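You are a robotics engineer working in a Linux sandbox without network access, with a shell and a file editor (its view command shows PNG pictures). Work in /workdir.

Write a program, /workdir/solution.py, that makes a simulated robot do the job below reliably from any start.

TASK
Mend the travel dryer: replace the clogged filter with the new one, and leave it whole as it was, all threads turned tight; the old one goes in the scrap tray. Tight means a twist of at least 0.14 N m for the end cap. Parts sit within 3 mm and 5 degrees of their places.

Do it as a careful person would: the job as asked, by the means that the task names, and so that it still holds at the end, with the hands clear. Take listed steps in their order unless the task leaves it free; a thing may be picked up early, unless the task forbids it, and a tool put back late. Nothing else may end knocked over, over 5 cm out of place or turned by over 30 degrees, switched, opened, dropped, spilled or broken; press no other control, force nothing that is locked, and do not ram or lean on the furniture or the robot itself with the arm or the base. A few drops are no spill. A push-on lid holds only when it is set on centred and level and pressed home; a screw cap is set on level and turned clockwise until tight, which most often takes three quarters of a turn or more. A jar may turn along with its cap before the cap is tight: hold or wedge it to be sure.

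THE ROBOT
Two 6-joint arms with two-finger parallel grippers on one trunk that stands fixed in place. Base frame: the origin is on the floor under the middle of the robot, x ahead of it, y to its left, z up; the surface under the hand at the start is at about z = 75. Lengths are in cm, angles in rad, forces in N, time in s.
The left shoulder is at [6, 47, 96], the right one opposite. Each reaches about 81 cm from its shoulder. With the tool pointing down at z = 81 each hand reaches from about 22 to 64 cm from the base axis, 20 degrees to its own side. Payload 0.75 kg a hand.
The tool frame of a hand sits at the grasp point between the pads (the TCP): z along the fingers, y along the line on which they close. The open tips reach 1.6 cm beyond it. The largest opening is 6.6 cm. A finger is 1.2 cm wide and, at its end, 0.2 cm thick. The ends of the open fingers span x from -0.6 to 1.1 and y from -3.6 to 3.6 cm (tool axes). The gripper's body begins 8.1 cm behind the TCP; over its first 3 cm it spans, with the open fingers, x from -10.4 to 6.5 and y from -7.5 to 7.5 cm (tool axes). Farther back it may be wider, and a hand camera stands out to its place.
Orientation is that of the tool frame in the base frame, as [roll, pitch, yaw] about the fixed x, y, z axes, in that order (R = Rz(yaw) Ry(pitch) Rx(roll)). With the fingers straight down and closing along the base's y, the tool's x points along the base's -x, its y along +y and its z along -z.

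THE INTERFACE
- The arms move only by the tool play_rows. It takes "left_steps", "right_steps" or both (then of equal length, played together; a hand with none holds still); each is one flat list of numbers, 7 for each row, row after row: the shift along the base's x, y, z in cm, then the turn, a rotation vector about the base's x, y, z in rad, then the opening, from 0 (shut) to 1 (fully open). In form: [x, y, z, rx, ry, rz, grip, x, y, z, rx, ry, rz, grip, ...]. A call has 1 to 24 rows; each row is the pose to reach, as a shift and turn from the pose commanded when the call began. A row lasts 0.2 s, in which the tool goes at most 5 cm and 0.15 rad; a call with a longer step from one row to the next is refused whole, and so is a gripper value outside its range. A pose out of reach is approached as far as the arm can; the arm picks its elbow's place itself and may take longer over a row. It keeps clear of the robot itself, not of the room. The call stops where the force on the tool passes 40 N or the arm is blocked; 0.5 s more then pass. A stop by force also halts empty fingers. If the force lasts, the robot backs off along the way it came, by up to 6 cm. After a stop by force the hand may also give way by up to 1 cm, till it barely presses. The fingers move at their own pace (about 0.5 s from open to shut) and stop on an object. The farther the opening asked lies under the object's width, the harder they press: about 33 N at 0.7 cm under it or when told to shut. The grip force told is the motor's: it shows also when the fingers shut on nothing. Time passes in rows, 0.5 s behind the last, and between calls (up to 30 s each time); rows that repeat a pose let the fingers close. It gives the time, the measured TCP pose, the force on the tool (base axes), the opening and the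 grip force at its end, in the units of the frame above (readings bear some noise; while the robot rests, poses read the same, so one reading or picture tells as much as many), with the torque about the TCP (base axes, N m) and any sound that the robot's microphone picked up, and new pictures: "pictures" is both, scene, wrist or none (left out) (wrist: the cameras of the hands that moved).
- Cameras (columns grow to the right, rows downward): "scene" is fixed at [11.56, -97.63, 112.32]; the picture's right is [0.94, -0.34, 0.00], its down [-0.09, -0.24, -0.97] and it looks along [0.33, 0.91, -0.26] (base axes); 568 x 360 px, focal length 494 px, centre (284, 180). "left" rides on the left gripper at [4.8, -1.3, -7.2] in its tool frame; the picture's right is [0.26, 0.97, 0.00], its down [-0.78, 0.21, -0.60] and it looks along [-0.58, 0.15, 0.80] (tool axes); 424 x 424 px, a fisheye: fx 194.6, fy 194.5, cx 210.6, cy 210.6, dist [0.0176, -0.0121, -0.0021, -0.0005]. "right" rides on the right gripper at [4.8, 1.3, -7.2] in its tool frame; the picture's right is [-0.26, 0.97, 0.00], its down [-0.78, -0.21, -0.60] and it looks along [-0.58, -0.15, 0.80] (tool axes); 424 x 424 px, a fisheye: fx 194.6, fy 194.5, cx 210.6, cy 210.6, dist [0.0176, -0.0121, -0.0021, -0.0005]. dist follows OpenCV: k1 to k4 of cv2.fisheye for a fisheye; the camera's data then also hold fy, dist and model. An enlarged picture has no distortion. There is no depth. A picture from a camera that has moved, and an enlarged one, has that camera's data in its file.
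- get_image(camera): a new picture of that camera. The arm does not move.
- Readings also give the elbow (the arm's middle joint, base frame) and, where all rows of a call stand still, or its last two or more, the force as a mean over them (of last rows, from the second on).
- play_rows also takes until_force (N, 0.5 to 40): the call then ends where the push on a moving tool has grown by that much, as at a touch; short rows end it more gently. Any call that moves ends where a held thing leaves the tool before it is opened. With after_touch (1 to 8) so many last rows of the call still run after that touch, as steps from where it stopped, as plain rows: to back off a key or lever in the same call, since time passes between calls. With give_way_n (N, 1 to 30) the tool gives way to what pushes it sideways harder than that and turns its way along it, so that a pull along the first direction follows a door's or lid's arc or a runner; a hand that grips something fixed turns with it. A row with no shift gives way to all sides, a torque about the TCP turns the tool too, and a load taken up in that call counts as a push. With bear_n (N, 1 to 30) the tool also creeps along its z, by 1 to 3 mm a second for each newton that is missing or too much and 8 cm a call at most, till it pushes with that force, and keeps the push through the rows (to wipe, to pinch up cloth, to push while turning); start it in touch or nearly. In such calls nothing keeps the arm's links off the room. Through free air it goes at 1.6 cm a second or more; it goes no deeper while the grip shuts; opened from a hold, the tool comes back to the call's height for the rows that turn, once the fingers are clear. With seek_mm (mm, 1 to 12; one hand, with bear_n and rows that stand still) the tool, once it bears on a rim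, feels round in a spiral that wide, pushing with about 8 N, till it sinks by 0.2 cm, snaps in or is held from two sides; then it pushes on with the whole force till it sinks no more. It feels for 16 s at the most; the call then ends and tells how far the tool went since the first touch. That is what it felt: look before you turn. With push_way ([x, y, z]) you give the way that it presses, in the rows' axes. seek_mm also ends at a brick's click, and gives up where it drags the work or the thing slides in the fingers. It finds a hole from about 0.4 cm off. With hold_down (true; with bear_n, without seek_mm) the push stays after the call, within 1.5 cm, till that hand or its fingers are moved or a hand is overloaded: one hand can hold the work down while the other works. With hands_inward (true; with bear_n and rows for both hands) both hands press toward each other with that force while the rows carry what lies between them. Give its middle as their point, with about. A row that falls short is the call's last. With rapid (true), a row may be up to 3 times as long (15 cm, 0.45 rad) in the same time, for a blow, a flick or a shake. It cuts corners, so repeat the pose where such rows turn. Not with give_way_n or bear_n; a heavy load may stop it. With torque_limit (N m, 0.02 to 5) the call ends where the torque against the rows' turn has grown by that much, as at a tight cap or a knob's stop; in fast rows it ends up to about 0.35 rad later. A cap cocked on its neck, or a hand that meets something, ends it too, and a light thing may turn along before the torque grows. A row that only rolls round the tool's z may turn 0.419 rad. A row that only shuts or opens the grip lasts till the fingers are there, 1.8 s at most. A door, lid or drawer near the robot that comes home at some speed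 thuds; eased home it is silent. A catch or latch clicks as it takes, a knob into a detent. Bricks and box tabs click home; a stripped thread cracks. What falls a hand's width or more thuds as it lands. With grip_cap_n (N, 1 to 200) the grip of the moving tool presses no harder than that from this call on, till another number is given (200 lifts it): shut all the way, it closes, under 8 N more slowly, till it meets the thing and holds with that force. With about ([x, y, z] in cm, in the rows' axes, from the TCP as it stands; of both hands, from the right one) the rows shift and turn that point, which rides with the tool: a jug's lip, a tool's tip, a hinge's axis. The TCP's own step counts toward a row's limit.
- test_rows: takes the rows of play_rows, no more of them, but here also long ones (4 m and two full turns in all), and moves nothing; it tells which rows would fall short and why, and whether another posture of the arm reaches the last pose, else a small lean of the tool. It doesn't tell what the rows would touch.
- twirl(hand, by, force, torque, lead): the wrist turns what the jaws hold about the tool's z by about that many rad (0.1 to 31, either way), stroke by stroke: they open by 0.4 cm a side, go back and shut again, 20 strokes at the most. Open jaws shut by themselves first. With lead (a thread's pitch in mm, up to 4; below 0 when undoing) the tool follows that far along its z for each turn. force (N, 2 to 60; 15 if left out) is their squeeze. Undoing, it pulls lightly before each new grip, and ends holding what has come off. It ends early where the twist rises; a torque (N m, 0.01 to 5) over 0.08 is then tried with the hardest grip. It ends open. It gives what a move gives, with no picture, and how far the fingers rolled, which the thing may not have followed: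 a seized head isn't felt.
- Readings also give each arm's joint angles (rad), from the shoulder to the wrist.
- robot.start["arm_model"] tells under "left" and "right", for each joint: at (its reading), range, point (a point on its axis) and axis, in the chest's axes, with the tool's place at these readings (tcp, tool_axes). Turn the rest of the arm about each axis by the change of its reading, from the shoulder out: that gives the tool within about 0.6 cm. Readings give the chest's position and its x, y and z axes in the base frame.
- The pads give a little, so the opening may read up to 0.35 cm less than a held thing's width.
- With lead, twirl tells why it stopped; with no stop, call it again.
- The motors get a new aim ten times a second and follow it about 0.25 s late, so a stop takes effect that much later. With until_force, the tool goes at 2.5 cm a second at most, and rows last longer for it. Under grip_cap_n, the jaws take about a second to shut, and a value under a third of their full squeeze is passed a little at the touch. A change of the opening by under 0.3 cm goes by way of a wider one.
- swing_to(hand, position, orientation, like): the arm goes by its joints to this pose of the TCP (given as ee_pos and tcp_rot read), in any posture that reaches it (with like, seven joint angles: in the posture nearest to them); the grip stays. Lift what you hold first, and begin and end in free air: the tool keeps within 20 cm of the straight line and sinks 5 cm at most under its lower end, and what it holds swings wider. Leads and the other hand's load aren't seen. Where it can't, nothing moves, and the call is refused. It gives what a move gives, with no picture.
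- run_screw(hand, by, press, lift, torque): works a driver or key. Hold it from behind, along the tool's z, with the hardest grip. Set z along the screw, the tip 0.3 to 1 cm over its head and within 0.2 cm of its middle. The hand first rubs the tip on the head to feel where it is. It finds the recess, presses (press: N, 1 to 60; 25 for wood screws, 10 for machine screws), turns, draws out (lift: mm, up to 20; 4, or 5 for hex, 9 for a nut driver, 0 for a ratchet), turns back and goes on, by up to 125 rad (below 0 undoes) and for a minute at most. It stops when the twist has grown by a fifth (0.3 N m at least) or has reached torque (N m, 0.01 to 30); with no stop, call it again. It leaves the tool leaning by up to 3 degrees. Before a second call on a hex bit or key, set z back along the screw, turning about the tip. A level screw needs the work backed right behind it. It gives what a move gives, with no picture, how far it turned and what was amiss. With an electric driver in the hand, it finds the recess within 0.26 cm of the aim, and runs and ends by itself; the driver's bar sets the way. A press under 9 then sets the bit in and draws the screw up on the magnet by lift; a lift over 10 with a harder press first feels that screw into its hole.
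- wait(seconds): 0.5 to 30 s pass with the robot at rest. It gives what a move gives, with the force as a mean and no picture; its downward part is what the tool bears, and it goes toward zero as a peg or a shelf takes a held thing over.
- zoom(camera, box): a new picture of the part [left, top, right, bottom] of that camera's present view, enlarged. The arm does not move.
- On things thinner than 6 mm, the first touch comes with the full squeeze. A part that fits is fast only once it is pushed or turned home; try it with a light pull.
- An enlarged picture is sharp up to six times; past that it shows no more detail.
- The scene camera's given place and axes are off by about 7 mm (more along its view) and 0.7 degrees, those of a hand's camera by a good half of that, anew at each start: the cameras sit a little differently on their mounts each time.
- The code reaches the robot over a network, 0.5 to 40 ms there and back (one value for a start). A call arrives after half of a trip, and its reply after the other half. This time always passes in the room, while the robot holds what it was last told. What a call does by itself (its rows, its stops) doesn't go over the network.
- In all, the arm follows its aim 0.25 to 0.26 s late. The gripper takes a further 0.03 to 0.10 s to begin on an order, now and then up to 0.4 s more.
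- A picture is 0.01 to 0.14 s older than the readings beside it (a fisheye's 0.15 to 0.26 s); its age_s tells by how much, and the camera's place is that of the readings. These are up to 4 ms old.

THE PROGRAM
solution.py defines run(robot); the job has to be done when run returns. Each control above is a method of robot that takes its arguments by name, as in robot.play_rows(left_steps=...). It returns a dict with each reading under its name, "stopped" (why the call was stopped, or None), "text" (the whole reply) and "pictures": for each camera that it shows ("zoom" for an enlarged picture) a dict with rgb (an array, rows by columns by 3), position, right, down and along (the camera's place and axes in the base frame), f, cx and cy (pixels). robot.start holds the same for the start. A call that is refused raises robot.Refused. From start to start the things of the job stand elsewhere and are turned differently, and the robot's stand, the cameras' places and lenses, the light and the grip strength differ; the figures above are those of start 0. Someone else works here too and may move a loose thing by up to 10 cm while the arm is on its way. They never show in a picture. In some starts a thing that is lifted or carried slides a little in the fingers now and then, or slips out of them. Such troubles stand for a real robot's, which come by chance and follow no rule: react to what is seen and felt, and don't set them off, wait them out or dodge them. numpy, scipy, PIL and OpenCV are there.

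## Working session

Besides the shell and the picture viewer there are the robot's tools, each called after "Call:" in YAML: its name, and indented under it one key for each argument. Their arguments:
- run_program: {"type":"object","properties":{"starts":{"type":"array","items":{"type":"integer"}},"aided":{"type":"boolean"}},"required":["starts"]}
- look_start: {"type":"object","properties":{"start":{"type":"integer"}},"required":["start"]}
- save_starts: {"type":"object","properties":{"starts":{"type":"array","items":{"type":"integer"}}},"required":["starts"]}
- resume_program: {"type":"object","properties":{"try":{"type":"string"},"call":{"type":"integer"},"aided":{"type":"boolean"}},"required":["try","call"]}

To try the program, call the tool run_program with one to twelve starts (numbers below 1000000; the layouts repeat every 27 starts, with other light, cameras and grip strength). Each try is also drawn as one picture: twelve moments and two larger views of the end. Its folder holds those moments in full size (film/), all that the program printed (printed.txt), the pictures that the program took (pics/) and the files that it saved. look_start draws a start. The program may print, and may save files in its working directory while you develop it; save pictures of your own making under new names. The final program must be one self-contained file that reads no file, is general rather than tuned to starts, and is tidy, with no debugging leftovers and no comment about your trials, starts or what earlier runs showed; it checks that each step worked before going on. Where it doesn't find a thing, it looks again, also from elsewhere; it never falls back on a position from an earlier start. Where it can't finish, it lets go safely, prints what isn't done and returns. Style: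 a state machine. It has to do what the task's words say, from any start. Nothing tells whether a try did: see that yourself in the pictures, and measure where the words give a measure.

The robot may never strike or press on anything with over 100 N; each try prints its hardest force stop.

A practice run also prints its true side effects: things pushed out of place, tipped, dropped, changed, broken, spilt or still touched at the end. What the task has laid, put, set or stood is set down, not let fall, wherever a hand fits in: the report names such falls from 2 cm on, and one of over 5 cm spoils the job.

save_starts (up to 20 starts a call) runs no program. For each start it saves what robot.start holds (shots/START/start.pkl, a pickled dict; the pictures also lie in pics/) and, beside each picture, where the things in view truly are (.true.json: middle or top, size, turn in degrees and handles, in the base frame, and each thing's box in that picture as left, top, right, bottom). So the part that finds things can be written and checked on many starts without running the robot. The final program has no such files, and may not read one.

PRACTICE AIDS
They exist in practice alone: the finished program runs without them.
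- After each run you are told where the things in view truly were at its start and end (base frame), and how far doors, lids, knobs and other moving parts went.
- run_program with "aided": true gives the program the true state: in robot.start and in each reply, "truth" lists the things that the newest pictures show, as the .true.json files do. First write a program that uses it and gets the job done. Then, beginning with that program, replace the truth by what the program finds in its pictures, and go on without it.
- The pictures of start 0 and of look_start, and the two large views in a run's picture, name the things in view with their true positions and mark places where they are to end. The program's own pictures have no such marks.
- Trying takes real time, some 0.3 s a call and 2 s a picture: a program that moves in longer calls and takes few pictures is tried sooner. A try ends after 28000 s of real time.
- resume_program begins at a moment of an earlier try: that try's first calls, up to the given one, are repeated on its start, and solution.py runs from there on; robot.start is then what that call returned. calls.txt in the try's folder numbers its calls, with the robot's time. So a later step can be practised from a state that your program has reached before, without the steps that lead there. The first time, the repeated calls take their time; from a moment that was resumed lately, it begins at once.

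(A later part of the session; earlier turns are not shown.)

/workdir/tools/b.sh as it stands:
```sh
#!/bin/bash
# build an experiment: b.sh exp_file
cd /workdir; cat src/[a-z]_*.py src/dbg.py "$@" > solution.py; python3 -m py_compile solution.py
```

```bash
cd /workdir; cat src/g_bench.py src/h_moves.py
```

```text
class Bench:
    """Both hands and what is known of the things on the table: ways, views and searches."""

    DISTANCE = 3.5

    def __init__(self, robot):
        self.link = Link(robot)
        self.left, self.right = Hand(self.link, "left"), Hand(self.link, "right")
        self.handle_yaw, self.tray = None, None
        self.neck_height, self.level_at_neck = TABLE + DRYER.height, LEVEL
        self.on_table = {}

    def obstacles(self, hand, but=None):
        """Balls that fill what this hand must keep clear of."""
        other = self.right if hand is self.left else self.left
        balls = [np.column_stack(other.balls(other.position, other.rotation))]
        if hand.neck is not None:
            balls += [[*hand.neck - depth * UP, 3.2] for depth in (0.3, 3, 6, 9, 12)]
            balls += [[*hand.neck - 19 * UP, 6.3]]
            balls += [[*hand.neck - 4.5 * UP + out * heading(self.handle_yaw), 2.1] for out in (5, 7.5, 10, 12.3)]
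        balls += [[*top - UP * part.height / 2, part.radius + 0.3]
                  for part, top in self.on_table.items() if part is not but]
        return np.vstack(balls)

    def gaps(self, hand, poses, but=None):
        """How near the hand comes to each of the obstacles at these poses."""
        obstacles = self.obstacles(hand, but)
        middles, radii = map(np.concatenate, zip(*(hand.balls(*pose) for pose in poses)))
        return (np.linalg.norm(middles[:, None] - obstacles[:, :3], axis=-1) - radii[:, None]).min(0) - obstacles[:, 3]

    def travel(self, hand, position, rotation):
        """Goes to a pose by the lowest way that keeps its distance from each obstacle. The way is
        left or ended no lower than level where the hand is close over one."""
        start, goal = ends = (hand.position, hand.rotation), (position, hand.eased(position, rotation))
        needed = np.minimum(self.DISTANCE, self.gaps(hand, ends) - 0.3)
        lowest = max([end[0][2] for end in ends if self.gaps(hand, [end]).min() < self.DISTANCE], default=0)
        choices = []
        for height in np.unique(np.maximum(lowest, (0, 86, 92, 97, 101, 105, 109))):
            way = [(at_height(place, height), hand.eased(at_height(place, height), turned))
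                   for place, turned in ends if place[2] < height] + [goal]
            poses = [(a + part * (b - a), turn(part * turn_vector(after @ before.T)) @ before)
                     for (a, before), (b, after) in zip([start] + way, way) for part in np.linspace(0, 1, 24)]
            shortfall = np.maximum(0, needed - self.gaps(hand, poses)).sum()
            choices.append((shortfall + 0.02 * len(choices), height, way))
        for pose in min(choices)[2]:
            hand.move(*pose, within=1.0)

    def rest(self, hand):
        self.travel(hand, hand.rest_position, TOOL_DOWN)

    def calibrate(self, hand):
        """Calibrates a camera, trying its fingers against several backgrounds."""
        for yaw, lean, out in ((0, 0.7, 0), (0, 1.0, 0), (-0.4, 0.85, 3), (0.4, 0.85, 3), (0, 0.5, 5)):
            hand.move([32 + out, 0, 110] + 21 * hand.outward, pointing(yaw, lean), 1.5)
            if hand.eye.calibrate():
                return
        raise Trouble(f"the {hand.side} camera does not make out its fingers")

    def views(self, hand, target):
        """Takes the hand to one place after another from which it sees the table round a point."""
        for x, out, z in ((-1, 9, 109), (9, 14, 108), (-1, -3, 110), (4, 24, 108), (12, 4, 104)):
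            aside = np.clip(hand.outward @ target + out, 4, 55) * hand.outward
            self.travel(hand, aside + [np.clip(target[0] + x, 28, 44), 0, z], TOOL_DOWN)
            yield hand.eye.look()

    def find_dryer(self):
        hand = self.left
        for picture in self.views(hand, [31, 9, TABLE] if hand.neck is None else hand.neck):
            for guess in DRYER.guesses(picture):
                fit = hand.see_dryer(*guess, 2.2)
                if fit and abs(fit.position[2] - TABLE - DRYER.height) < 2.5:
                    hand.neck = self.right.neck = at_height(fit.position, TABLE + DRYER.height)
                    self.handle_yaw = bearing(fit.rotation[:, 0])
                    return
        raise Trouble("the dryer is not to be seen standing on the table")

    def note_neck(self, neck):
        """Keeps the neck's height and the left hand's lean over it, for use when no part shows them."""
        self.left.neck, self.neck_height, self.level_at_neck = neck, neck[2], self.left.correction

    def topmost(self):
        """What is uppermost on the dryer, and its pose."""
        hand = self.left
        hand.correction, hand.neck = self.level_at_neck, at_height(hand.neck, self.neck_height)
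        things = [thing for thing in (CAP, CAGE, BORE, SEATED_FILTER) if thing not in self.on_table]
        for offset, raised in (([-1, 0, 7.5], 0), ([0, 3, 7.5], 0), ([-1, 0, 9], 1.5), ([0, 3, 10], 3.0)):
            self.travel(hand, hand.neck + offset, TOOL_DOWN)
            picture, found, best = hand.eye.look(), None, Fit(hand.neck, LEVEL)
            for thing in things:
                if best.share < 0.8 and not (raised and thing is BORE):
                    fit = hand.find(thing, hand.neck + (thing.seat + raised) * UP, 3.0, picture, thing is not BORE)
                    found, best = (thing, fit) if fit and fit.share > best.share else (found, best)
            if found:
                hand.neck = at_height(best.position, self.neck_height)
                return found, best
        raise Trouble("the top of the dryer is not to be made out")

    def find_tray(self):
        hand = self.right
        for picture in self.views(hand, [35, -18, TABLE] if self.tray is None else self.tray):
            if self.see_tray(picture):
                return
        raise Trouble("the scrap tray is not to be seen")

    def see_tray(self, picture):
        for guess in TRAY.guesses(picture):
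            fit = measure(picture, TRAY, *guess, 1.2, (1.5, 1.5, 1.0, 0.02, 0.02, 0.15), self.right.covers())
            if fit.share > TRAY.sure:
                self.tray = fit.position
                return True
        return False

    def spot_part(self, hand, picture, part):
        """Looks for a part that stands on the table in this picture."""
        others = [top for other, top in self.on_table.items() if other is not part]
        area = [34, 0, TABLE + part.height] + 16 * hand.outward
        for middle, clearness in find_circles(picture, area, 34, part.circle, 6):
            if clearness > 0.45 and 18 < middle[0] < 58 and apart(middle, hand.neck) > 7:
                fit = hand.see_circle(part, middle)
                if fit and all(apart(fit.position, top) > 3 for top in others):
                    self.on_table[part] = at_height(fit.position, middle[2])
                    return True
        return False

    def find_part(self, hand, part):
        for picture in self.views(hand, self.on_table.get(part, hand.neck + 14 * hand.outward)):
            if self.spot_part(hand, picture, part):
                return
        raise Trouble(f"the {part.name} is not to be seen standing on the table")

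    def free_spot(self):
        """The handiest place on the bare mat to the left of the dryer."""
        hand, ground = self.left, at_height(self.left.neck, TABLE)
        self.travel(hand, np.array([44.0, min(ground[1] + 19, 38.0), 102.0]), TOOL_DOWN)
        picture, grid = hand.eye.look(), level_grid([34, ground[1] + 18, TABLE], 24, 2)
        pixels = picture.project(grid)
        colours = picture.sample(pixels, cv2.GaussianBlur(picture.rgb, (0, 0), 1.0))
        grey = colours.mean(-1)
        mat = np.median(grey[np.linalg.norm(grid - ground - [2, 14, 0], axis=-1) < 9])
        strange = (grey > 1.7 * mat + 10) | (grey < 0.4 * mat) | (np.ptp(colours, axis=-1) > 0.3 * grey + 8)
        clutter = cv2.blur(np.float32(strange | ~picture.shows(pixels)), (21, 21), borderType=cv2.BORDER_REPLICATE)
        cost = 60 * clutter + 0.2 * np.linalg.norm(grid - ground - [0, 17, 0], axis=-1)
        too_near = [27.5 - grid[..., 0], grid[..., 0] - 41, ground[1] + 8 - grid[..., 1]]
        for place, distance in [(ground, 14.0)] + [(top, 9.5) for top in self.on_table.values()]:
            too_near.append(distance - np.linalg.norm(grid[..., :2] - place[:2], axis=-1))
        cost += 2 * np.maximum(0, too_near).sum(0)
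        return grid.reshape(-1, 3)[cost.argmin()]

    def grip_rotation(self, hand, part, top):
        """The most upright grip on a part that is within reach and clear of other things, and its clearance."""
        choices = []
        for lean in (0.0, 0.35, 0.55, 0.7, 0.85):
            for swivel in np.radians(np.arange(-84, 85, 12)):
                yaw = bearing(top - hand.shoulder) + swivel
                rotation = pointing(yaw, lean)
                poses = [(hand.grip_position(part, top, rotation) + height * UP, rotation) for height in (0, 3, 6)]
                if hand.stretch(*poses[1]) < hand.WRIST_REACH + 0.5:
                    room = min(2.0, self.gaps(hand, poses, part).min())
                    cost = 3 * lean + 0.4 * abs(swivel if lean else yaw) + (hand.strain(*poses[0]) if lean else 0)
                    choices.append((room - cost, yaw, lean, room))
        if not choices:
            raise Trouble(f"the {part.name} is out of the {hand.side} hand's reach")
        _, yaw, lean, room = max(choices)
        return pointing(yaw, lean), room

    def setting_rotation(self, hand, foot):
        """The rotation for standing the load on a point that keeps the hand clear of other things."""
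        choices = []
        for swivel in np.radians(np.arange(-84, 85, 12)):
            yaw = bearing(foot - hand.shoulder) + swivel
            rotation = turn(UP * (yaw - bearing(-hand.rotation[:, 0]))) @ hand.rotation
            poses = [hand.pose_for_load(foot + height * UP, rotation) for height in (0, 3, 6)]
            cost = 0.4 * abs(swivel) + max(hand.strain(*pose) for pose in poses)
            choices.append((min(3.0, self.gaps(hand, poses).min()) - cost, yaw, rotation))
        return max(choices)[2]


class Worker(Bench):
    """The moves that the job is made of."""

    PITCH = 0.3
    STROKE = 2.85
    TIGHT = 0.14
    WRIST_FRICTION = 0.14

    def __init__(self, robot):
        super().__init__(robot)
        self.holding, self.way_back, self.cap_from_handle = False, [], None

    def hold_poses(self, rotation_in_handle):
        """The right hand's poses far from the handle, near it and on it."""
        frame = turn(UP * self.handle_yaw)
        rotation, above = frame @ rotation_in_handle, frame @ np.cross([1, 0, 0], -rotation_in_handle[:, 1])
        grip = self.right.neck + frame @ [11.3, 0, -DRYER.HANDLE_DEPTH] + 0.3 * above
        return [(grip + back * frame[:, 0] + up * above, rotation) for back, up in ((7, 9), (2, 6), (0, 0))]

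    def hold_grip(self):
        """A grip on the handle that the right arm reaches, and the arm's posture in front of it."""
        hand = self.right
        for lean, roll in ((1.15, 0), (1.15, 0.3), (1.15, -0.3), (1.1, 0.55), (1.1, -0.55), (1.0, 0.8), (1.0, -0.8)):
            grip = turn([roll, 0, 0]) @ pointing(math.pi, lean)
            poses = self.hold_poses(grip)
            postures = [hand.posture(*poses[0], wrist)
                        for wrist in ((0, -0.8), (1.2, -0.8), (-1.2, -0.8), (1.2, 1), (-1.2, 1))]
            postures = [angles for angles in postures if angles is not None and abs(angles[5]) < 2.4]
            if postures and all(hand.stretch(*pose) < hand.WRIST_REACH for pose in poses):
                return grip, min(postures, key=lambda angles: norm(angles - hand.angles))
        raise Trouble("the handle is out of the right hand's reach")

    def sight_dryer(self, across, gain=1.0):
        """Looks where the dryer stands as the right hand has it, and levels that hand by it."""
        hand = self.right
        fit = hand.see_dryer(hand.neck, self.handle_yaw, across)
        if not fit:
            raise Trouble("the dryer is not in front of the right hand")
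        hand.neck, self.handle_yaw = hand.level_by(fit, gain), bearing(fit.rotation[:, 0])

    def hold(self):
        """The right hand takes the handle's end, well away from the switch."""
        hand = self.right
        if self.holding:
            return
        if self.left.position[1] < self.left.neck[1] + 13:
            self.rest(self.left)
        self.rest(hand)
        hand.neck = self.left.neck
        grip, posture = self.hold_grip()
        hand.swing_to(*self.hold_poses(grip)[0], posture)
        self.way_back = self.hold_poses(grip)[:1]
        for step, across in enumerate((5.5, 1.0)):
            hand.move(*self.hold_poses(grip)[step], within=0.6)
            self.sight_dryer(across, 0.5 if step else 1.0)
        self.way_back = self.hold_poses(grip)[1::-1]
        hand.move(*self.hold_poses(grip)[2], within=0.15, pace=1.0, tries=3)
        hand.set_opening(0, grip_cap_n=200)
        self.holding = True
        if not 2.7 < hand.opening < 3.7:
            raise Trouble("the right hand did not get hold of the handle")

    def release(self):
        hand = self.right
        if self.way_back:
            hand.set_opening(FULL_OPENING)
            self.holding = False
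            while self.way_back:
                hand.move(*self.way_back.pop(0), within=1.0, pace=1.5)
            hand.swing_to(hand.rest_position, TOOL_DOWN, hand.posture(hand.rest_position, TOOL_DOWN))

    def come_over(self, hand, part, top):
        """Brings the open hand over a part; returns the grip's rotation."""
        rotation, room = self.grip_rotation(hand, part, top)
        if room < 1.0 and self.holding and top[2] < TABLE + 8:
            self.rest(hand)
            self.release()
            rotation, _ = self.grip_rotation(hand, part, top)
        self.travel(hand, hand.grip_position(part, top, rotation) + (part.bite + 4.5) * UP, rotation)
        return rotation

    def see_on_dryer(self, hand, part):
        """The pose of the dryer's topmost part. The right hand goes by the teal body to find it."""
        body = hand is self.right and hand.see_dryer(hand.neck, self.handle_yaw, 4.5)
        if body:
            sight = body.position - hand.camera
            neck = hand.camera + sight * (hand.neck[2] - hand.camera[2]) / sight[2]
            fit = hand.see(part, neck + part.seat * UP, 0.9, 0.08, 1.4)
            if fit:
                return fit
        return hand.find(part, hand.neck + part.seat * UP, 4.0)

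    def over_dryer(self, hand, part):
        """Brings the open hand over the dryer's topmost part; returns its top and the grip's rotation."""
        rotation = self.come_over(hand, part, hand.neck + part.seat * UP)
        for step in ([0, 0, 0], [-2.5, 0, 0], [2.5, 2.5, 1.5]):
            hand.move(hand.position + step, hand.eased(hand.position + step, rotation), within=1.0)
            fit = self.see_on_dryer(hand, part)
            if fit:
                top = hand.level_by(fit)
                hand.neck = at_height(top, hand.neck[2])
                return top, rotation
        raise Trouble(f"the {part.name} is not where it was")

    def grip_on_dryer(self, hand, part, showing):
        top = hand.close_in(showing, *self.over_dryer(hand, showing))
        hand.neck = top - part.seat * UP
        hand.clasp(part, top)

    def lift_off(self, hand, beneath):
        """Lifts the load, which may slide in the fingers, till its foot is clear of the thing beneath it."""
        start, top = hand.position, hand.neck + beneath.seat * UP
        for _ in range(4):
            rise = max(0.5, top[2] + 2.2 - hand.load_foot()[2])
            stopped = hand.glide(hand.position + rise * UP, hand.rotation, pace=0.4)["stopped"]
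            hand.check_load()
            clear = hand.load_foot()[2] > top[2] + 1.2
            if clear or stopped:
                break
        if clear and not self.holding:
            left_behind = hand.see(beneath, top, 1.0)
            clear = left_behind and left_behind.position[2] < top[2] + 1.2
        if not clear:
            hand.move(start, hand.rotation, within=0.3, pace=0.4, tries=2)
            raise Trouble(f"the {hand.load.name} does not come off the dryer")

    def lift_from_table(self, hand, part):
        for look_round in (part not in self.on_table, True, True):
            if look_round:
                self.find_part(hand, part)
            rotation = self.come_over(hand, part, self.on_table[part])
            fit = hand.find(part, self.on_table[part], 4.0)
            if fit:
                break
        else:
            raise Trouble(f"the {part.name} is not where it was seen")
        top = self.on_table[part] = hand.level_by(fit)
        hand.clasp(part, hand.close_in(part, top, rotation))
        del self.on_table[part]
        hand.glide(hand.position + 3.5 * UP, rotation, pace=1.0, settle=1)

    def set_down(self, hand, foot):
        """Stands the load on a surface; returns where its top is then."""
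        rotation = self.setting_rotation(hand, foot)
        self.travel(hand, *hand.pose_for_load(foot + 4.0 * UP, rotation))
        hand.check_load()
        hand.move(*hand.pose_for_load(foot + 1.3 * UP, rotation), within=0.4, pace=1.0)
        hand.bear_down(4)
        top = hand.load_pose()[0]
        hand.let_go()
        return top

    def park(self):
        part = self.left.load
        self.on_table[part] = self.set_down(self.left, self.free_spot())

    def see_neck(self, across, showing=None):
        """Sees the left hand's load and the neck in one picture; False if the neck doesn't show."""
        hand = self.left
        corners = np.vstack([hand.load.corners_at(*hand.load_pose()), COLLAR.corners_at(hand.neck)])
        picture = hand.picture_of(corners, across - 0.5)
        if not (hand.check_load(picture, showing) or hand.check_load(None, showing)):
            raise Trouble(f"the {hand.load.name} does not lie in the fingers as it should")
        fit = measure(picture, COLLAR, hand.neck, LEVEL, across, (2, 2, 0.02, 1e-4, 1e-4, 1e-4), hand.covers(), 0)
        if fit.share > COLLAR.sure:
            hand.neck = at_height(fit.position, self.neck_height)
        return fit.share > COLLAR.sure

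    def foot_from_neck(self, showing=None):
        """The way from the neck to the foot of the left hand's load, as seen now."""
        if not self.see_neck(0.8, showing):
            raise Trouble("the dryer's neck is lost from sight")
        return self.left.load_foot() - self.left.neck

    def hover(self, height):
        """Carries the load to a place over the dryer from which the neck shows beside it."""
        hand = self.left
        hand.correction, hand.neck = self.level_at_neck, at_height(hand.neck, self.neck_height)
        for ahead in (0.0, 1.6, -1.6):
            pose = hand.pose_for_load(hand.neck + [ahead, 0, height], TOOL_DOWN)
            self.travel(hand, *pose)
            hand.move(*pose, within=0.4, tries=1)
            if self.see_neck(2.2):
                return
        raise Trouble("the dryer's neck is not to be seen")

    def line_up(self, height, within):
        """Brings the load's foot onto the dryer's axis, this high over the neck."""
        hand = self.left
        for _ in range(4):
            hand.glide(*hand.pose_for_load(hand.neck + height * UP, TOOL_DOWN), pace=0.8)
            if norm(self.foot_from_neck()[:2]) < within:
                return

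    def put_on_dryer(self):
        """Sets the left hand's load in its place on the dryer, and keeps hold of it."""
        hand, part = self.left, self.left.load
        showing = SEATED_FILTER if isinstance(part, Filter) else part
        beneath = {SEATED_FILTER: BORE, CAGE: SEATED_FILTER, CAP: CAGE}[showing]
        self.hold()
        self.hover(beneath.seat + 3.0)
        self.line_up(beneath.seat + 1.2, 0.2 if beneath.seat > part.entry else 0.8)
        for _ in range(5):
            self.line_up(part.entry + 0.4, 0.11)
            hand.glide(*hand.pose_for_load(hand.neck + (part.entry - 0.8) * UP, TOOL_DOWN), pace=0.15)
            entered = self.foot_from_neck(showing)[2] < part.entry - 0.15
            if entered and degrees_between(hand.load_pose()[1][:, 2], UP) < 5:
                hand.bear_down(5)
                if hand.load_is_home():
                    return
            hand.glide(hand.position + UP, hand.rotation, pace=0.4)
        raise Trouble(f"the {part.name} does not go into its place")

    def lift_askew(self, part, showing, fit):
        """Grips a part that lies askew on the dryer along its own axis, turns it upright about the
        highest point of its foot, so that it is not wedged any more, and lifts it."""
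        hand = self.left
        for height in (5.0, 2.5, 2.0, 0.0, 0.0):
            rotation = turn(swing(UP, fit.axis)) @ TOOL_DOWN
            hand.move(fit.position + (height + 1.9 - part.bite) * fit.axis, rotation, 0.12, pace=0.8, tries=2)
            fit = hand.see(showing, fit.position, 0.8, 0.08, rotation=fit.rotation)
            if not fit:
                raise Trouble(f"the {part.name} is not under the left hand")
        hand.clasp(part, fit.position, fit.rotation)
        foot = hand.load_foot() + part.radius * norm(fit.axis[:2]) * UP
        for rise in (0.4, 3.0):
            hand.glide(*hand.pose_for_load(foot + rise * UP, hand.rotation), pace=0.4, spin_pace=0.04)

    def sits_right(self, part):
        """Looks whether the topmost part sits level and all the way down."""
        fit = self.left.see(part, self.left.neck + part.seat * UP, tilt=0.15)
        return fit and fit.lean < 4.5 and fit.position[2] - self.neck_height - part.seat < 0.3

    def take_cap(self, top, angle):
        """Grips the cap on the dryer with the wrist rolled to this angle."""
        hand = self.left
        hand.roll_to(angle)
        hand.clasp(CAP, hand.close_in(CAP, top, hand.upright()))
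        self.cap_from_handle = hand.position - self.right.position

    def turn_cap(self, by, **options):
        """Turns the held cap counterclockwise, following its thread; False if the turn was stopped."""
        hand = self.left
        position, rotation = hand.position, hand.upright()
        for angle in np.linspace(0, by, math.ceil(abs(by) / 1.45) + 1)[1:]:
            rise = self.PITCH * angle / (2 * math.pi)
            if hand.glide(position + rise * UP, turn(angle * UP) @ rotation, settle=1, **options)["stopped"]:
                return False
        return True

    def cap_is_tight(self):
        """Turns on degree by degree and feels whether the cap stands a twist well over the one asked for."""
        for _ in range(14):
            self.left.play([np.r_[0, 0, 0, -0.015 * UP]] * 2)
            if self.left.reading("torque")[2] > 2 * self.TIGHT + self.WRIST_FRICTION:
                return True
        return False

    def cap_comes_off(self):
        """Lifts the cap by steps, each aimed anew at the dryer's axis lest it drag the cage along,
        and feels by the hand on the handle whether the dryer stays behind."""
        hand, start, held = self.left, self.left.position, self.right.position
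        for _ in range(4):
            axis = self.right.position + self.cap_from_handle
            hand.glide(at_height(axis, hand.position[2] + 0.55), hand.rotation, pace=0.2)
        if (hand.position - start)[2] - (self.right.position - held)[2] > 1.1:
            return True
        hand.move(start, hand.rotation, within=0.1, pace=0.25, tries=2)
        return False

    def draw_cap(self):
        """Undoes the cap by a stroke under a light pull, so that it rises where its thread ends."""
        hand, start = self.left, self.left.position
        for _ in range(8):
            reply = hand.glide(at_height(start, hand.position[2]), turn(self.STROKE / 4 * UP) @ hand.upright(),
                               settle=0, bear_n=1, push_way=[0, 0, 1], torque_limit=0.45)
            if reply["stopped"] or hand.position[2] > start[2] + 0.7:
                break
        return self.cap_comes_off()
```

```bash
cd /workdir; cat src/i_job.py; cat src/dbg.py
```

```text
class Job(Worker):
    """The state machine. Each state does one step, checks it, and names the next."""

    MOST_TROUBLES = 8
    MISHAPS = (Trouble, ValueError, cv2.error)

    def __init__(self, robot):
        super().__init__(robot)
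        self.emptied = self.scrapped = self.mended = False
        self.strokes = 0

    def prepare(self):
        self.calibrate(self.right)
        self.rest(self.right)
        self.calibrate(self.left)
        return self.take_stock

    def take_stock(self):
        """Finds the dryer and the new filter, and frees the hands."""
        self.find_dryer()
        if self.left.load:
            self.park()
        if self.right.load:
            return self.scrap_old_filter
        if self.mended:
            return self.finish
        if not self.emptied and NEW_FILTER not in self.on_table:
            self.find_part(self.left, NEW_FILTER)
        return self.inspect

    def inspect(self):
        """Looks how far the dryer is taken apart, and goes on from there."""
        topmost, fit = self.topmost()
        askew = fit.lean > 6 or fit.position[2] > self.neck_height + topmost.seat + 1.0
        if askew and self.strokes and topmost is not BORE:
            return self.clear_askew_part
        return self.state_for(topmost)

    def state_for(self, topmost):
        if self.emptied or topmost is BORE:
            return {BORE: self.insert_new_filter, SEATED_FILTER: self.put_cage_back,
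                    CAGE: self.put_cap_back, CAP: self.tighten_cap}[topmost]
        return {CAP: self.unscrew_cap, CAGE: self.remove_cage, SEATED_FILTER: self.remove_old_filter}[topmost]

    def clear_askew_part(self):
        """Sets an askew filter straight in the neck; an askew cap or cage goes on the table."""
        self.hold()
        topmost, fit = self.topmost()
        if topmost is SEATED_FILTER:
            self.lift_askew(NEW_FILTER if self.emptied else OLD_FILTER, topmost, fit)
            self.put_on_dryer()
            self.left.let_go()
        elif topmost is not BORE:
            self.lift_askew(topmost, topmost, fit)
            self.park()
            return self.inspect
        return self.state_for(topmost)

    def unscrew_cap(self):
        hand = self.left
        self.hold()
        top, _ = self.over_dryer(hand, CAP)
        if not self.strokes:
            self.note_neck(top - CAP.seat * UP)
        for _ in range(6):
            self.take_cap(top, -self.STROKE)
            self.strokes += 1
            if self.strokes <= 2:
                self.turn_cap(2 * self.STROKE)
            elif self.strokes > 3 and self.cap_comes_off() or self.draw_cap():
                self.lift_off(hand, CAGE)
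                hand.roll_to(0.9)
                self.park()
                return self.inspect
            top = hand.load_pose()[0]
            hand.let_go()
        raise Trouble("the end cap does not come off")

    def remove_cage(self):
        hand = self.left
        self.hold()
        self.grip_on_dryer(hand, CAGE, CAGE)
        self.note_neck(hand.neck)
        self.lift_off(hand, SEATED_FILTER)
        self.park()
        return self.remove_old_filter

    def remove_old_filter(self):
        hand = self.right
        self.rest(self.left)
        self.release()
        self.find_tray()
        hand.neck = self.left.neck
        self.grip_on_dryer(hand, OLD_FILTER, SEATED_FILTER)
        self.lift_off(hand, BORE)
        return self.scrap_old_filter

    def scrap_old_filter(self):
        hand = self.right
        self.travel(hand, *hand.pose_for_load(self.tray + 9.0 * UP, self.setting_rotation(hand, self.tray)))
        if not self.see_tray(hand.eye.look()):
            self.find_tray()
        top = self.on_table[OLD_FILTER] = self.set_down(hand, self.tray)
        stands = hand.see(OLD_FILTER, top)
        hand.move(hand.position + 8.0 * UP, within=1.0)
        if not (stands and self.see_tray(hand.eye.look()) and apart(top, self.tray) < 3.2):
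            raise Trouble("the clogged filter does not stand in the tray")
        self.scrapped = True
        self.rest(hand)
        return self.finish if self.mended else self.insert_new_filter

    def fetch_old_filter(self):
        """Picks up the clogged filter where it has come to stand beside the tray."""
        self.find_tray()
        self.find_part(self.right, OLD_FILTER)
        self.scrapped = apart(self.on_table[OLD_FILTER], self.tray) < 5.0
        if self.scrapped:
            return self.finish
        self.lift_from_table(self.right, OLD_FILTER)
        return self.scrap_old_filter

    def insert_new_filter(self):
        self.hold()
        if self.topmost()[0] is not BORE:
            raise Trouble("the dryer's neck is not empty")
        self.emptied = True
        self.lift_from_table(self.left, NEW_FILTER)
        self.put_on_dryer()
        self.left.let_go()
        if not self.sits_right(SEATED_FILTER):
            raise Trouble("the new filter does not sit right")
        return self.put_cage_back

    def put_cage_back(self):
        self.lift_from_table(self.left, CAGE)
        self.put_on_dryer()
        self.left.let_go()
        if not self.sits_right(CAGE):
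            raise Trouble("the mesh cage does not sit right")
        return self.put_cap_back

    def put_cap_back(self):
        self.lift_from_table(self.left, CAP)
        self.put_on_dryer()
        return self.tighten_cap

    def tighten_cap(self):
        hand = self.left
        self.hold()
        top = None if hand.load else self.over_dryer(hand, CAP)[0]
        for _ in range(6):
            if not hand.load:
                self.take_cap(top, self.STROKE)
            stopped = not self.turn_cap(-hand.angles[5] - self.STROKE, torque_limit=self.TIGHT)
            tight, top = stopped and self.cap_is_tight(), hand.load_pose()[0]
            hand.let_go()
            if tight:
                hand.roll_to(0.9)
                self.mended = self.sits_right(CAP)
                return self.finish if self.mended else self.unscrew_cap
        raise Trouble("the end cap does not get tight")

    def finish(self):
        self.rest(self.left)
        self.release()
        self.rest(self.right)
        return None if self.scrapped else self.fetch_old_filter

    def recover(self):
        """Takes the hands away from the work; a part that is in its place on the dryer stays there."""
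        for hand in (self.left, self.right):
            if hand is self.right and self.way_back:
                self.release()
            elif not hand.load:
                hand.set_opening(FULL_OPENING)
            elif hand.load_is_home():
                hand.let_go()
            hand.glide(hand.position + 5.0 * UP, hand.rotation, pace=0.8)
            self.rest(hand)
        return self.take_stock

    def give_up(self):
        """Sets down what the hands hold and takes them clear."""
        steps = [self.park] if self.left.load else []
        steps += [self.scrap_old_filter] if self.right.load else []
        for step in steps + [self.recover]:
            try:
                step()
            except self.MISHAPS as trouble:
                print("Trouble:", trouble)

    def work(self):
        state, troubles = self.prepare, 0
        while state and troubles < self.MOST_TROUBLES:
            try:
                state = state()
            except self.MISHAPS as trouble:
                print("Trouble:", trouble)
                state, troubles = self.recover, troubles + 1
        if state:
            self.give_up()
        goals = (("take out the clogged filter", self.emptied or self.scrapped),
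                 ("put it in the scrap tray", self.scrapped),
                 ("put in the new filter and the mesh cage, and turn the end cap tight", self.mended),
                 ("take the hands clear", state is None))
        print("Not done:" if state else "Done:", "; ".join(goal for goal, done in goals if not (state and done)))


def run(robot):
    Job(robot).work()




import pickle, traceback, time as _time
np.set_printoptions(precision=2, suppress=True, linewidth=200)
LOG, FITS, LINKS, REAL = [], [], [], []
_call = Link.call
import builtins
LINES = []
def print(*a):
    line = " ".join(str(x) for x in a); LINES.append(line)
    if not line.startswith(" ") and " #" not in line[:24] and not line.startswith("cpu"): builtins.print(f"#{len(LOG)}", line[-400:] if not line.startswith("Done") else "Done")
def _said(reply):
    return " | ".join(l for l in reply["text"].split("\n") if l and not l.startswith(("left_", "right_", "chest", "time", "left joints", "right joints")))
def _logged(self, control, **kw):
    if not LINKS: LINKS.append(self)
    t0 = _time.time(); out = _call(self, control, **kw); REAL.append((control, _time.time() - t0, self.readings["time"]))
    LOG.append((len(LOG) + 1, control, kw, {k: v for k, v in self.readings.items() if k not in ("pictures", "arm_model")}))
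    opts = {k: v for k, v in kw.items() if not k.endswith("_steps")}
    if control == "swing_to" or (control == "play_rows" and (opts or out["stopped"] or "sound" in out["text"] or "microphone" in out["text"])):
        s = kw.get("hand") or ("left" if "left_steps" in kw else "right"); r = self.readings
        print(f"    #{len(LOG)} t={r['time']:.0f} {s[0]} {opts if control == 'play_rows' else control} p={np.array(r[s + '_ee_pos'])} F={r[s + '_force']} T={r[s + '_torque']} w={r[s + '_gripper_width']} gf={r[s + '_gripper_force']} j6={r[s + '_joint angles'][6]} {_said(out)[:330]}")
    return out
Link.call = _logged
def truth(name):
    for t in LINKS[0].readings.get("truth", []):
        if t["name"] == name and "centre" in t: return t
_measure = measure
def measure(picture, thing, position, rotation, across, trust, covers=(), deep=None):
    fit = _measure(picture, thing, position, rotation, across, trust, covers, deep)
    t = truth({"dryer": "cordless travel dryer", "empty neck": "cordless travel dryer", "dryer's neck": "cordless travel dryer", "filter in the neck": "new filter"}.get(thing.name, thing.name))
    extra = f"true {t['centre']} y{t['yaw']:.0f} t{t['tilt']}" if t else ""
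    print(f"  #{len(LOG)} see {thing.name}: {fit.position} d={fit.position - position} tilt={np.degrees(fit.axis[:2]).round(1)} share={fit.share:.2f}" + (f" yaw={math.degrees(bearing(fit.rotation[:, 0])):.0f}" if thing is DRYER else ""), extra)
    ok, jpg = cv2.imencode(".png", np.asarray(picture.data["rgb"], np.uint8))
    FITS.append(dict(n=len(LOG), png=jpg, data={k: v for k, v in picture.data.items() if k != "rgb"}, place=picture.place, axes=picture.axes, thing=thing.name,
                     args=(position, rotation, across, trust, list(covers), deep), fit=(fit.position, fit.rotation, fit.share), truth=t))
    return fit
def _trace(cls, name, show=None):
    f = getattr(cls, name)
    def g(self, *a, **k):
        print(f"{name} #{len(LOG)} t={LINKS[0].readings['time'] if LINKS else 0:.0f}", *[getattr(x, "name", getattr(x, "side", "")) for x in a if hasattr(x, "name") or hasattr(x, "side")])
        if show is None and isinstance(self, Job): STATES.append((len(LOG), name, _snapshot(self)))
        return f(self, *a, **k)
    g.__name__ = name; g.__doc__ = f.__doc__
    setattr(cls, name, g)
STATES = []
def _plain(v):
    if isinstance(v, Thing): return ("thing", v.name)
    if isinstance(v, dict): return {_plain(k): _plain(x) for k, x in v.items()}
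    if isinstance(v, list): return [_plain(x) for x in v]
    return v
def _back(v):
    if isinstance(v, tuple) and len(v) == 2 and isinstance(v[0], str) and v[0] == "thing": return {t.name: t for t in (CAP, CAGE, OLD_FILTER, NEW_FILTER, BORE, SEATED_FILTER)}[v[1]]
    if isinstance(v, dict): return {_back(k): _back(x) for k, x in v.items()}
    if isinstance(v, list): return [_back(x) for x in v]
    return v
def _snapshot(job):
    pick = lambda o, skip: _plain({k: v for k, v in vars(o).items() if k not in skip and not callable(v)})
    return copy.deepcopy(dict(job=pick(job, ("link", "left", "right")), **{h.side: (pick(h, ("link", "eye")), h.eye.place, h.eye.axes) for h in (job.left, job.right)}))
for _n in ("prepare", "take_stock", "inspect", "clear_askew_part", "unscrew_cap", "remove_cage", "remove_old_filter", "recover", "scrap_old_filter", "fetch_old_filter", "insert_new_filter", "put_cage_back", "put_cap_back", "tighten_cap", "finish"): _trace(Job, _n)
for _n in ("lift_off", "hold", "release", "park", "take_cap", "find_dryer", "find_part", "find_tray", "put_on_dryer", "lift_askew", "topmost"): _trace(Job, _n, 1)
_level = Hand.level_by
def _level_by(self, fit, gain=1.0):
    out = _level(self, fit, gain)
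    if gain == 1: print("    lean", self.side, np.degrees(turn_vector(self.correction)).round(1), out)
    return out
Hand.level_by = _level_by
_cal = Eye.calibrate
def _calibrate(self):
    ok = _cal(self); print("  calibrate", self.arm.side, ok, self.place); return ok
Eye.calibrate = _calibrate
_check = Hand.check_load
def _check_load(self, *a):
    ok = _check(self, *a); print("    load", ok, self.load_position, np.degrees(self.load_rotation[:2, 2]).round(1), self.opening); return ok
Hand.check_load = _check_load
_neck = Job.foot_from_neck
def _look_at_neck(self, *a, **k):
    out = _neck(self, *a, **k); print("    off", out, np.degrees(self.left.load_pose()[1][:2, 2]).round(1), "F", self.left.reading("force")); return out
Job.foot_from_neck = _look_at_neck
_travel = Job.travel
def _travelled(self, hand, position, rotation):
    way = [(hand.position, hand.rotation)]; move = hand.move
    def spy(p, r=None, **k): way.append((p, r)); return move(p, r, **k)
    hand.move = spy; obstacles = self.obstacles(hand); ends = self.gaps(hand, [way[0], (position, hand.eased(position, rotation))])
    try: _travel(self, hand, position, rotation)
    finally: del hand.move
    poses = [(a + t * (b - a), turn(t * turn_vector(B @ A.T)) @ A) for (a, A), (b, B) in zip(way, way[1:]) for t in np.linspace(0, 1, 24)]
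    gaps = self.gaps(hand, poses); short = np.minimum(3.5, ends - 0.3) - gaps; k = short.argmax()
    print(f"    travel #{len(LOG)}", hand.side[0], bool(hand.load), *[p.round(0) for p, _ in way], f"short {short[k]:.1f} gap {gaps[k]:.1f} at", obstacles[k].round(0))
Job.travel = _travelled
Job.MOST_TROUBLES = 4
Job.MISHAPS = (Trouble,)
_play = Arm.play
def _played(self, rows, **o):
    out = _play(self, rows, **o)
    if len(rows) == 2 and rows[0][5] == -0.015: print("    twist", self.reading("torque"), self.angles[5])
    return out
Arm.play = _played
RESUME = None
def run(robot):
    try:
        if RESUME:
            folder, state = RESUME; d = pickle.load(open(f"/workdir/runs/{folder}/log.pkl", "rb"))
            now = dict(robot.start); robot.start = d["start"]; job = Job(robot); job.link.readings.update(now); LINKS.append(job.link)
            snap = [s for n, name, s in d["states"] if name == state][0]; vars(job).update(_back(snap["job"]))
            for h in (job.left, job.right): vars(h).update(_back(snap[h.side][0])); h.eye.place, h.eye.axes = snap[h.side][1:]
            experiment(job, state)
        else:
            Job(robot).work()
    except Exception:
        print(traceback.format_exc()[-900:])
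    print("cpu", round(_time.process_time()), "calls", len(LOG))
    open("debug.txt", "w").write("\n".join(LINES))
    pickle.dump(dict(log=LOG, fits=FITS, real=REAL, states=STATES, start=robot.start), open("log.pkl", "wb"))
def experiment(job, state):
    state = getattr(job, state)
    while state: state = state()
```

```bash
cd /workdir; cp -r src /tmp/src_049; tools/b.sh; awk 'length > 120 {print FILENAME": "FNR}' src/[a-z]_*.py; python3 -m pyflakes solution.py 2>&1 | head; tail -5 solution.py
```

```text
python3.13: No module named pyflakes
    open("debug.txt", "w").write("\n".join(LINES))
    pickle.dump(dict(log=LOG, fits=FITS, real=REAL, states=STATES, start=robot.start), open("log.pkl", "wb"))
def experiment(job, state):
    state = getattr(job, state)
    while state: state = state()
```

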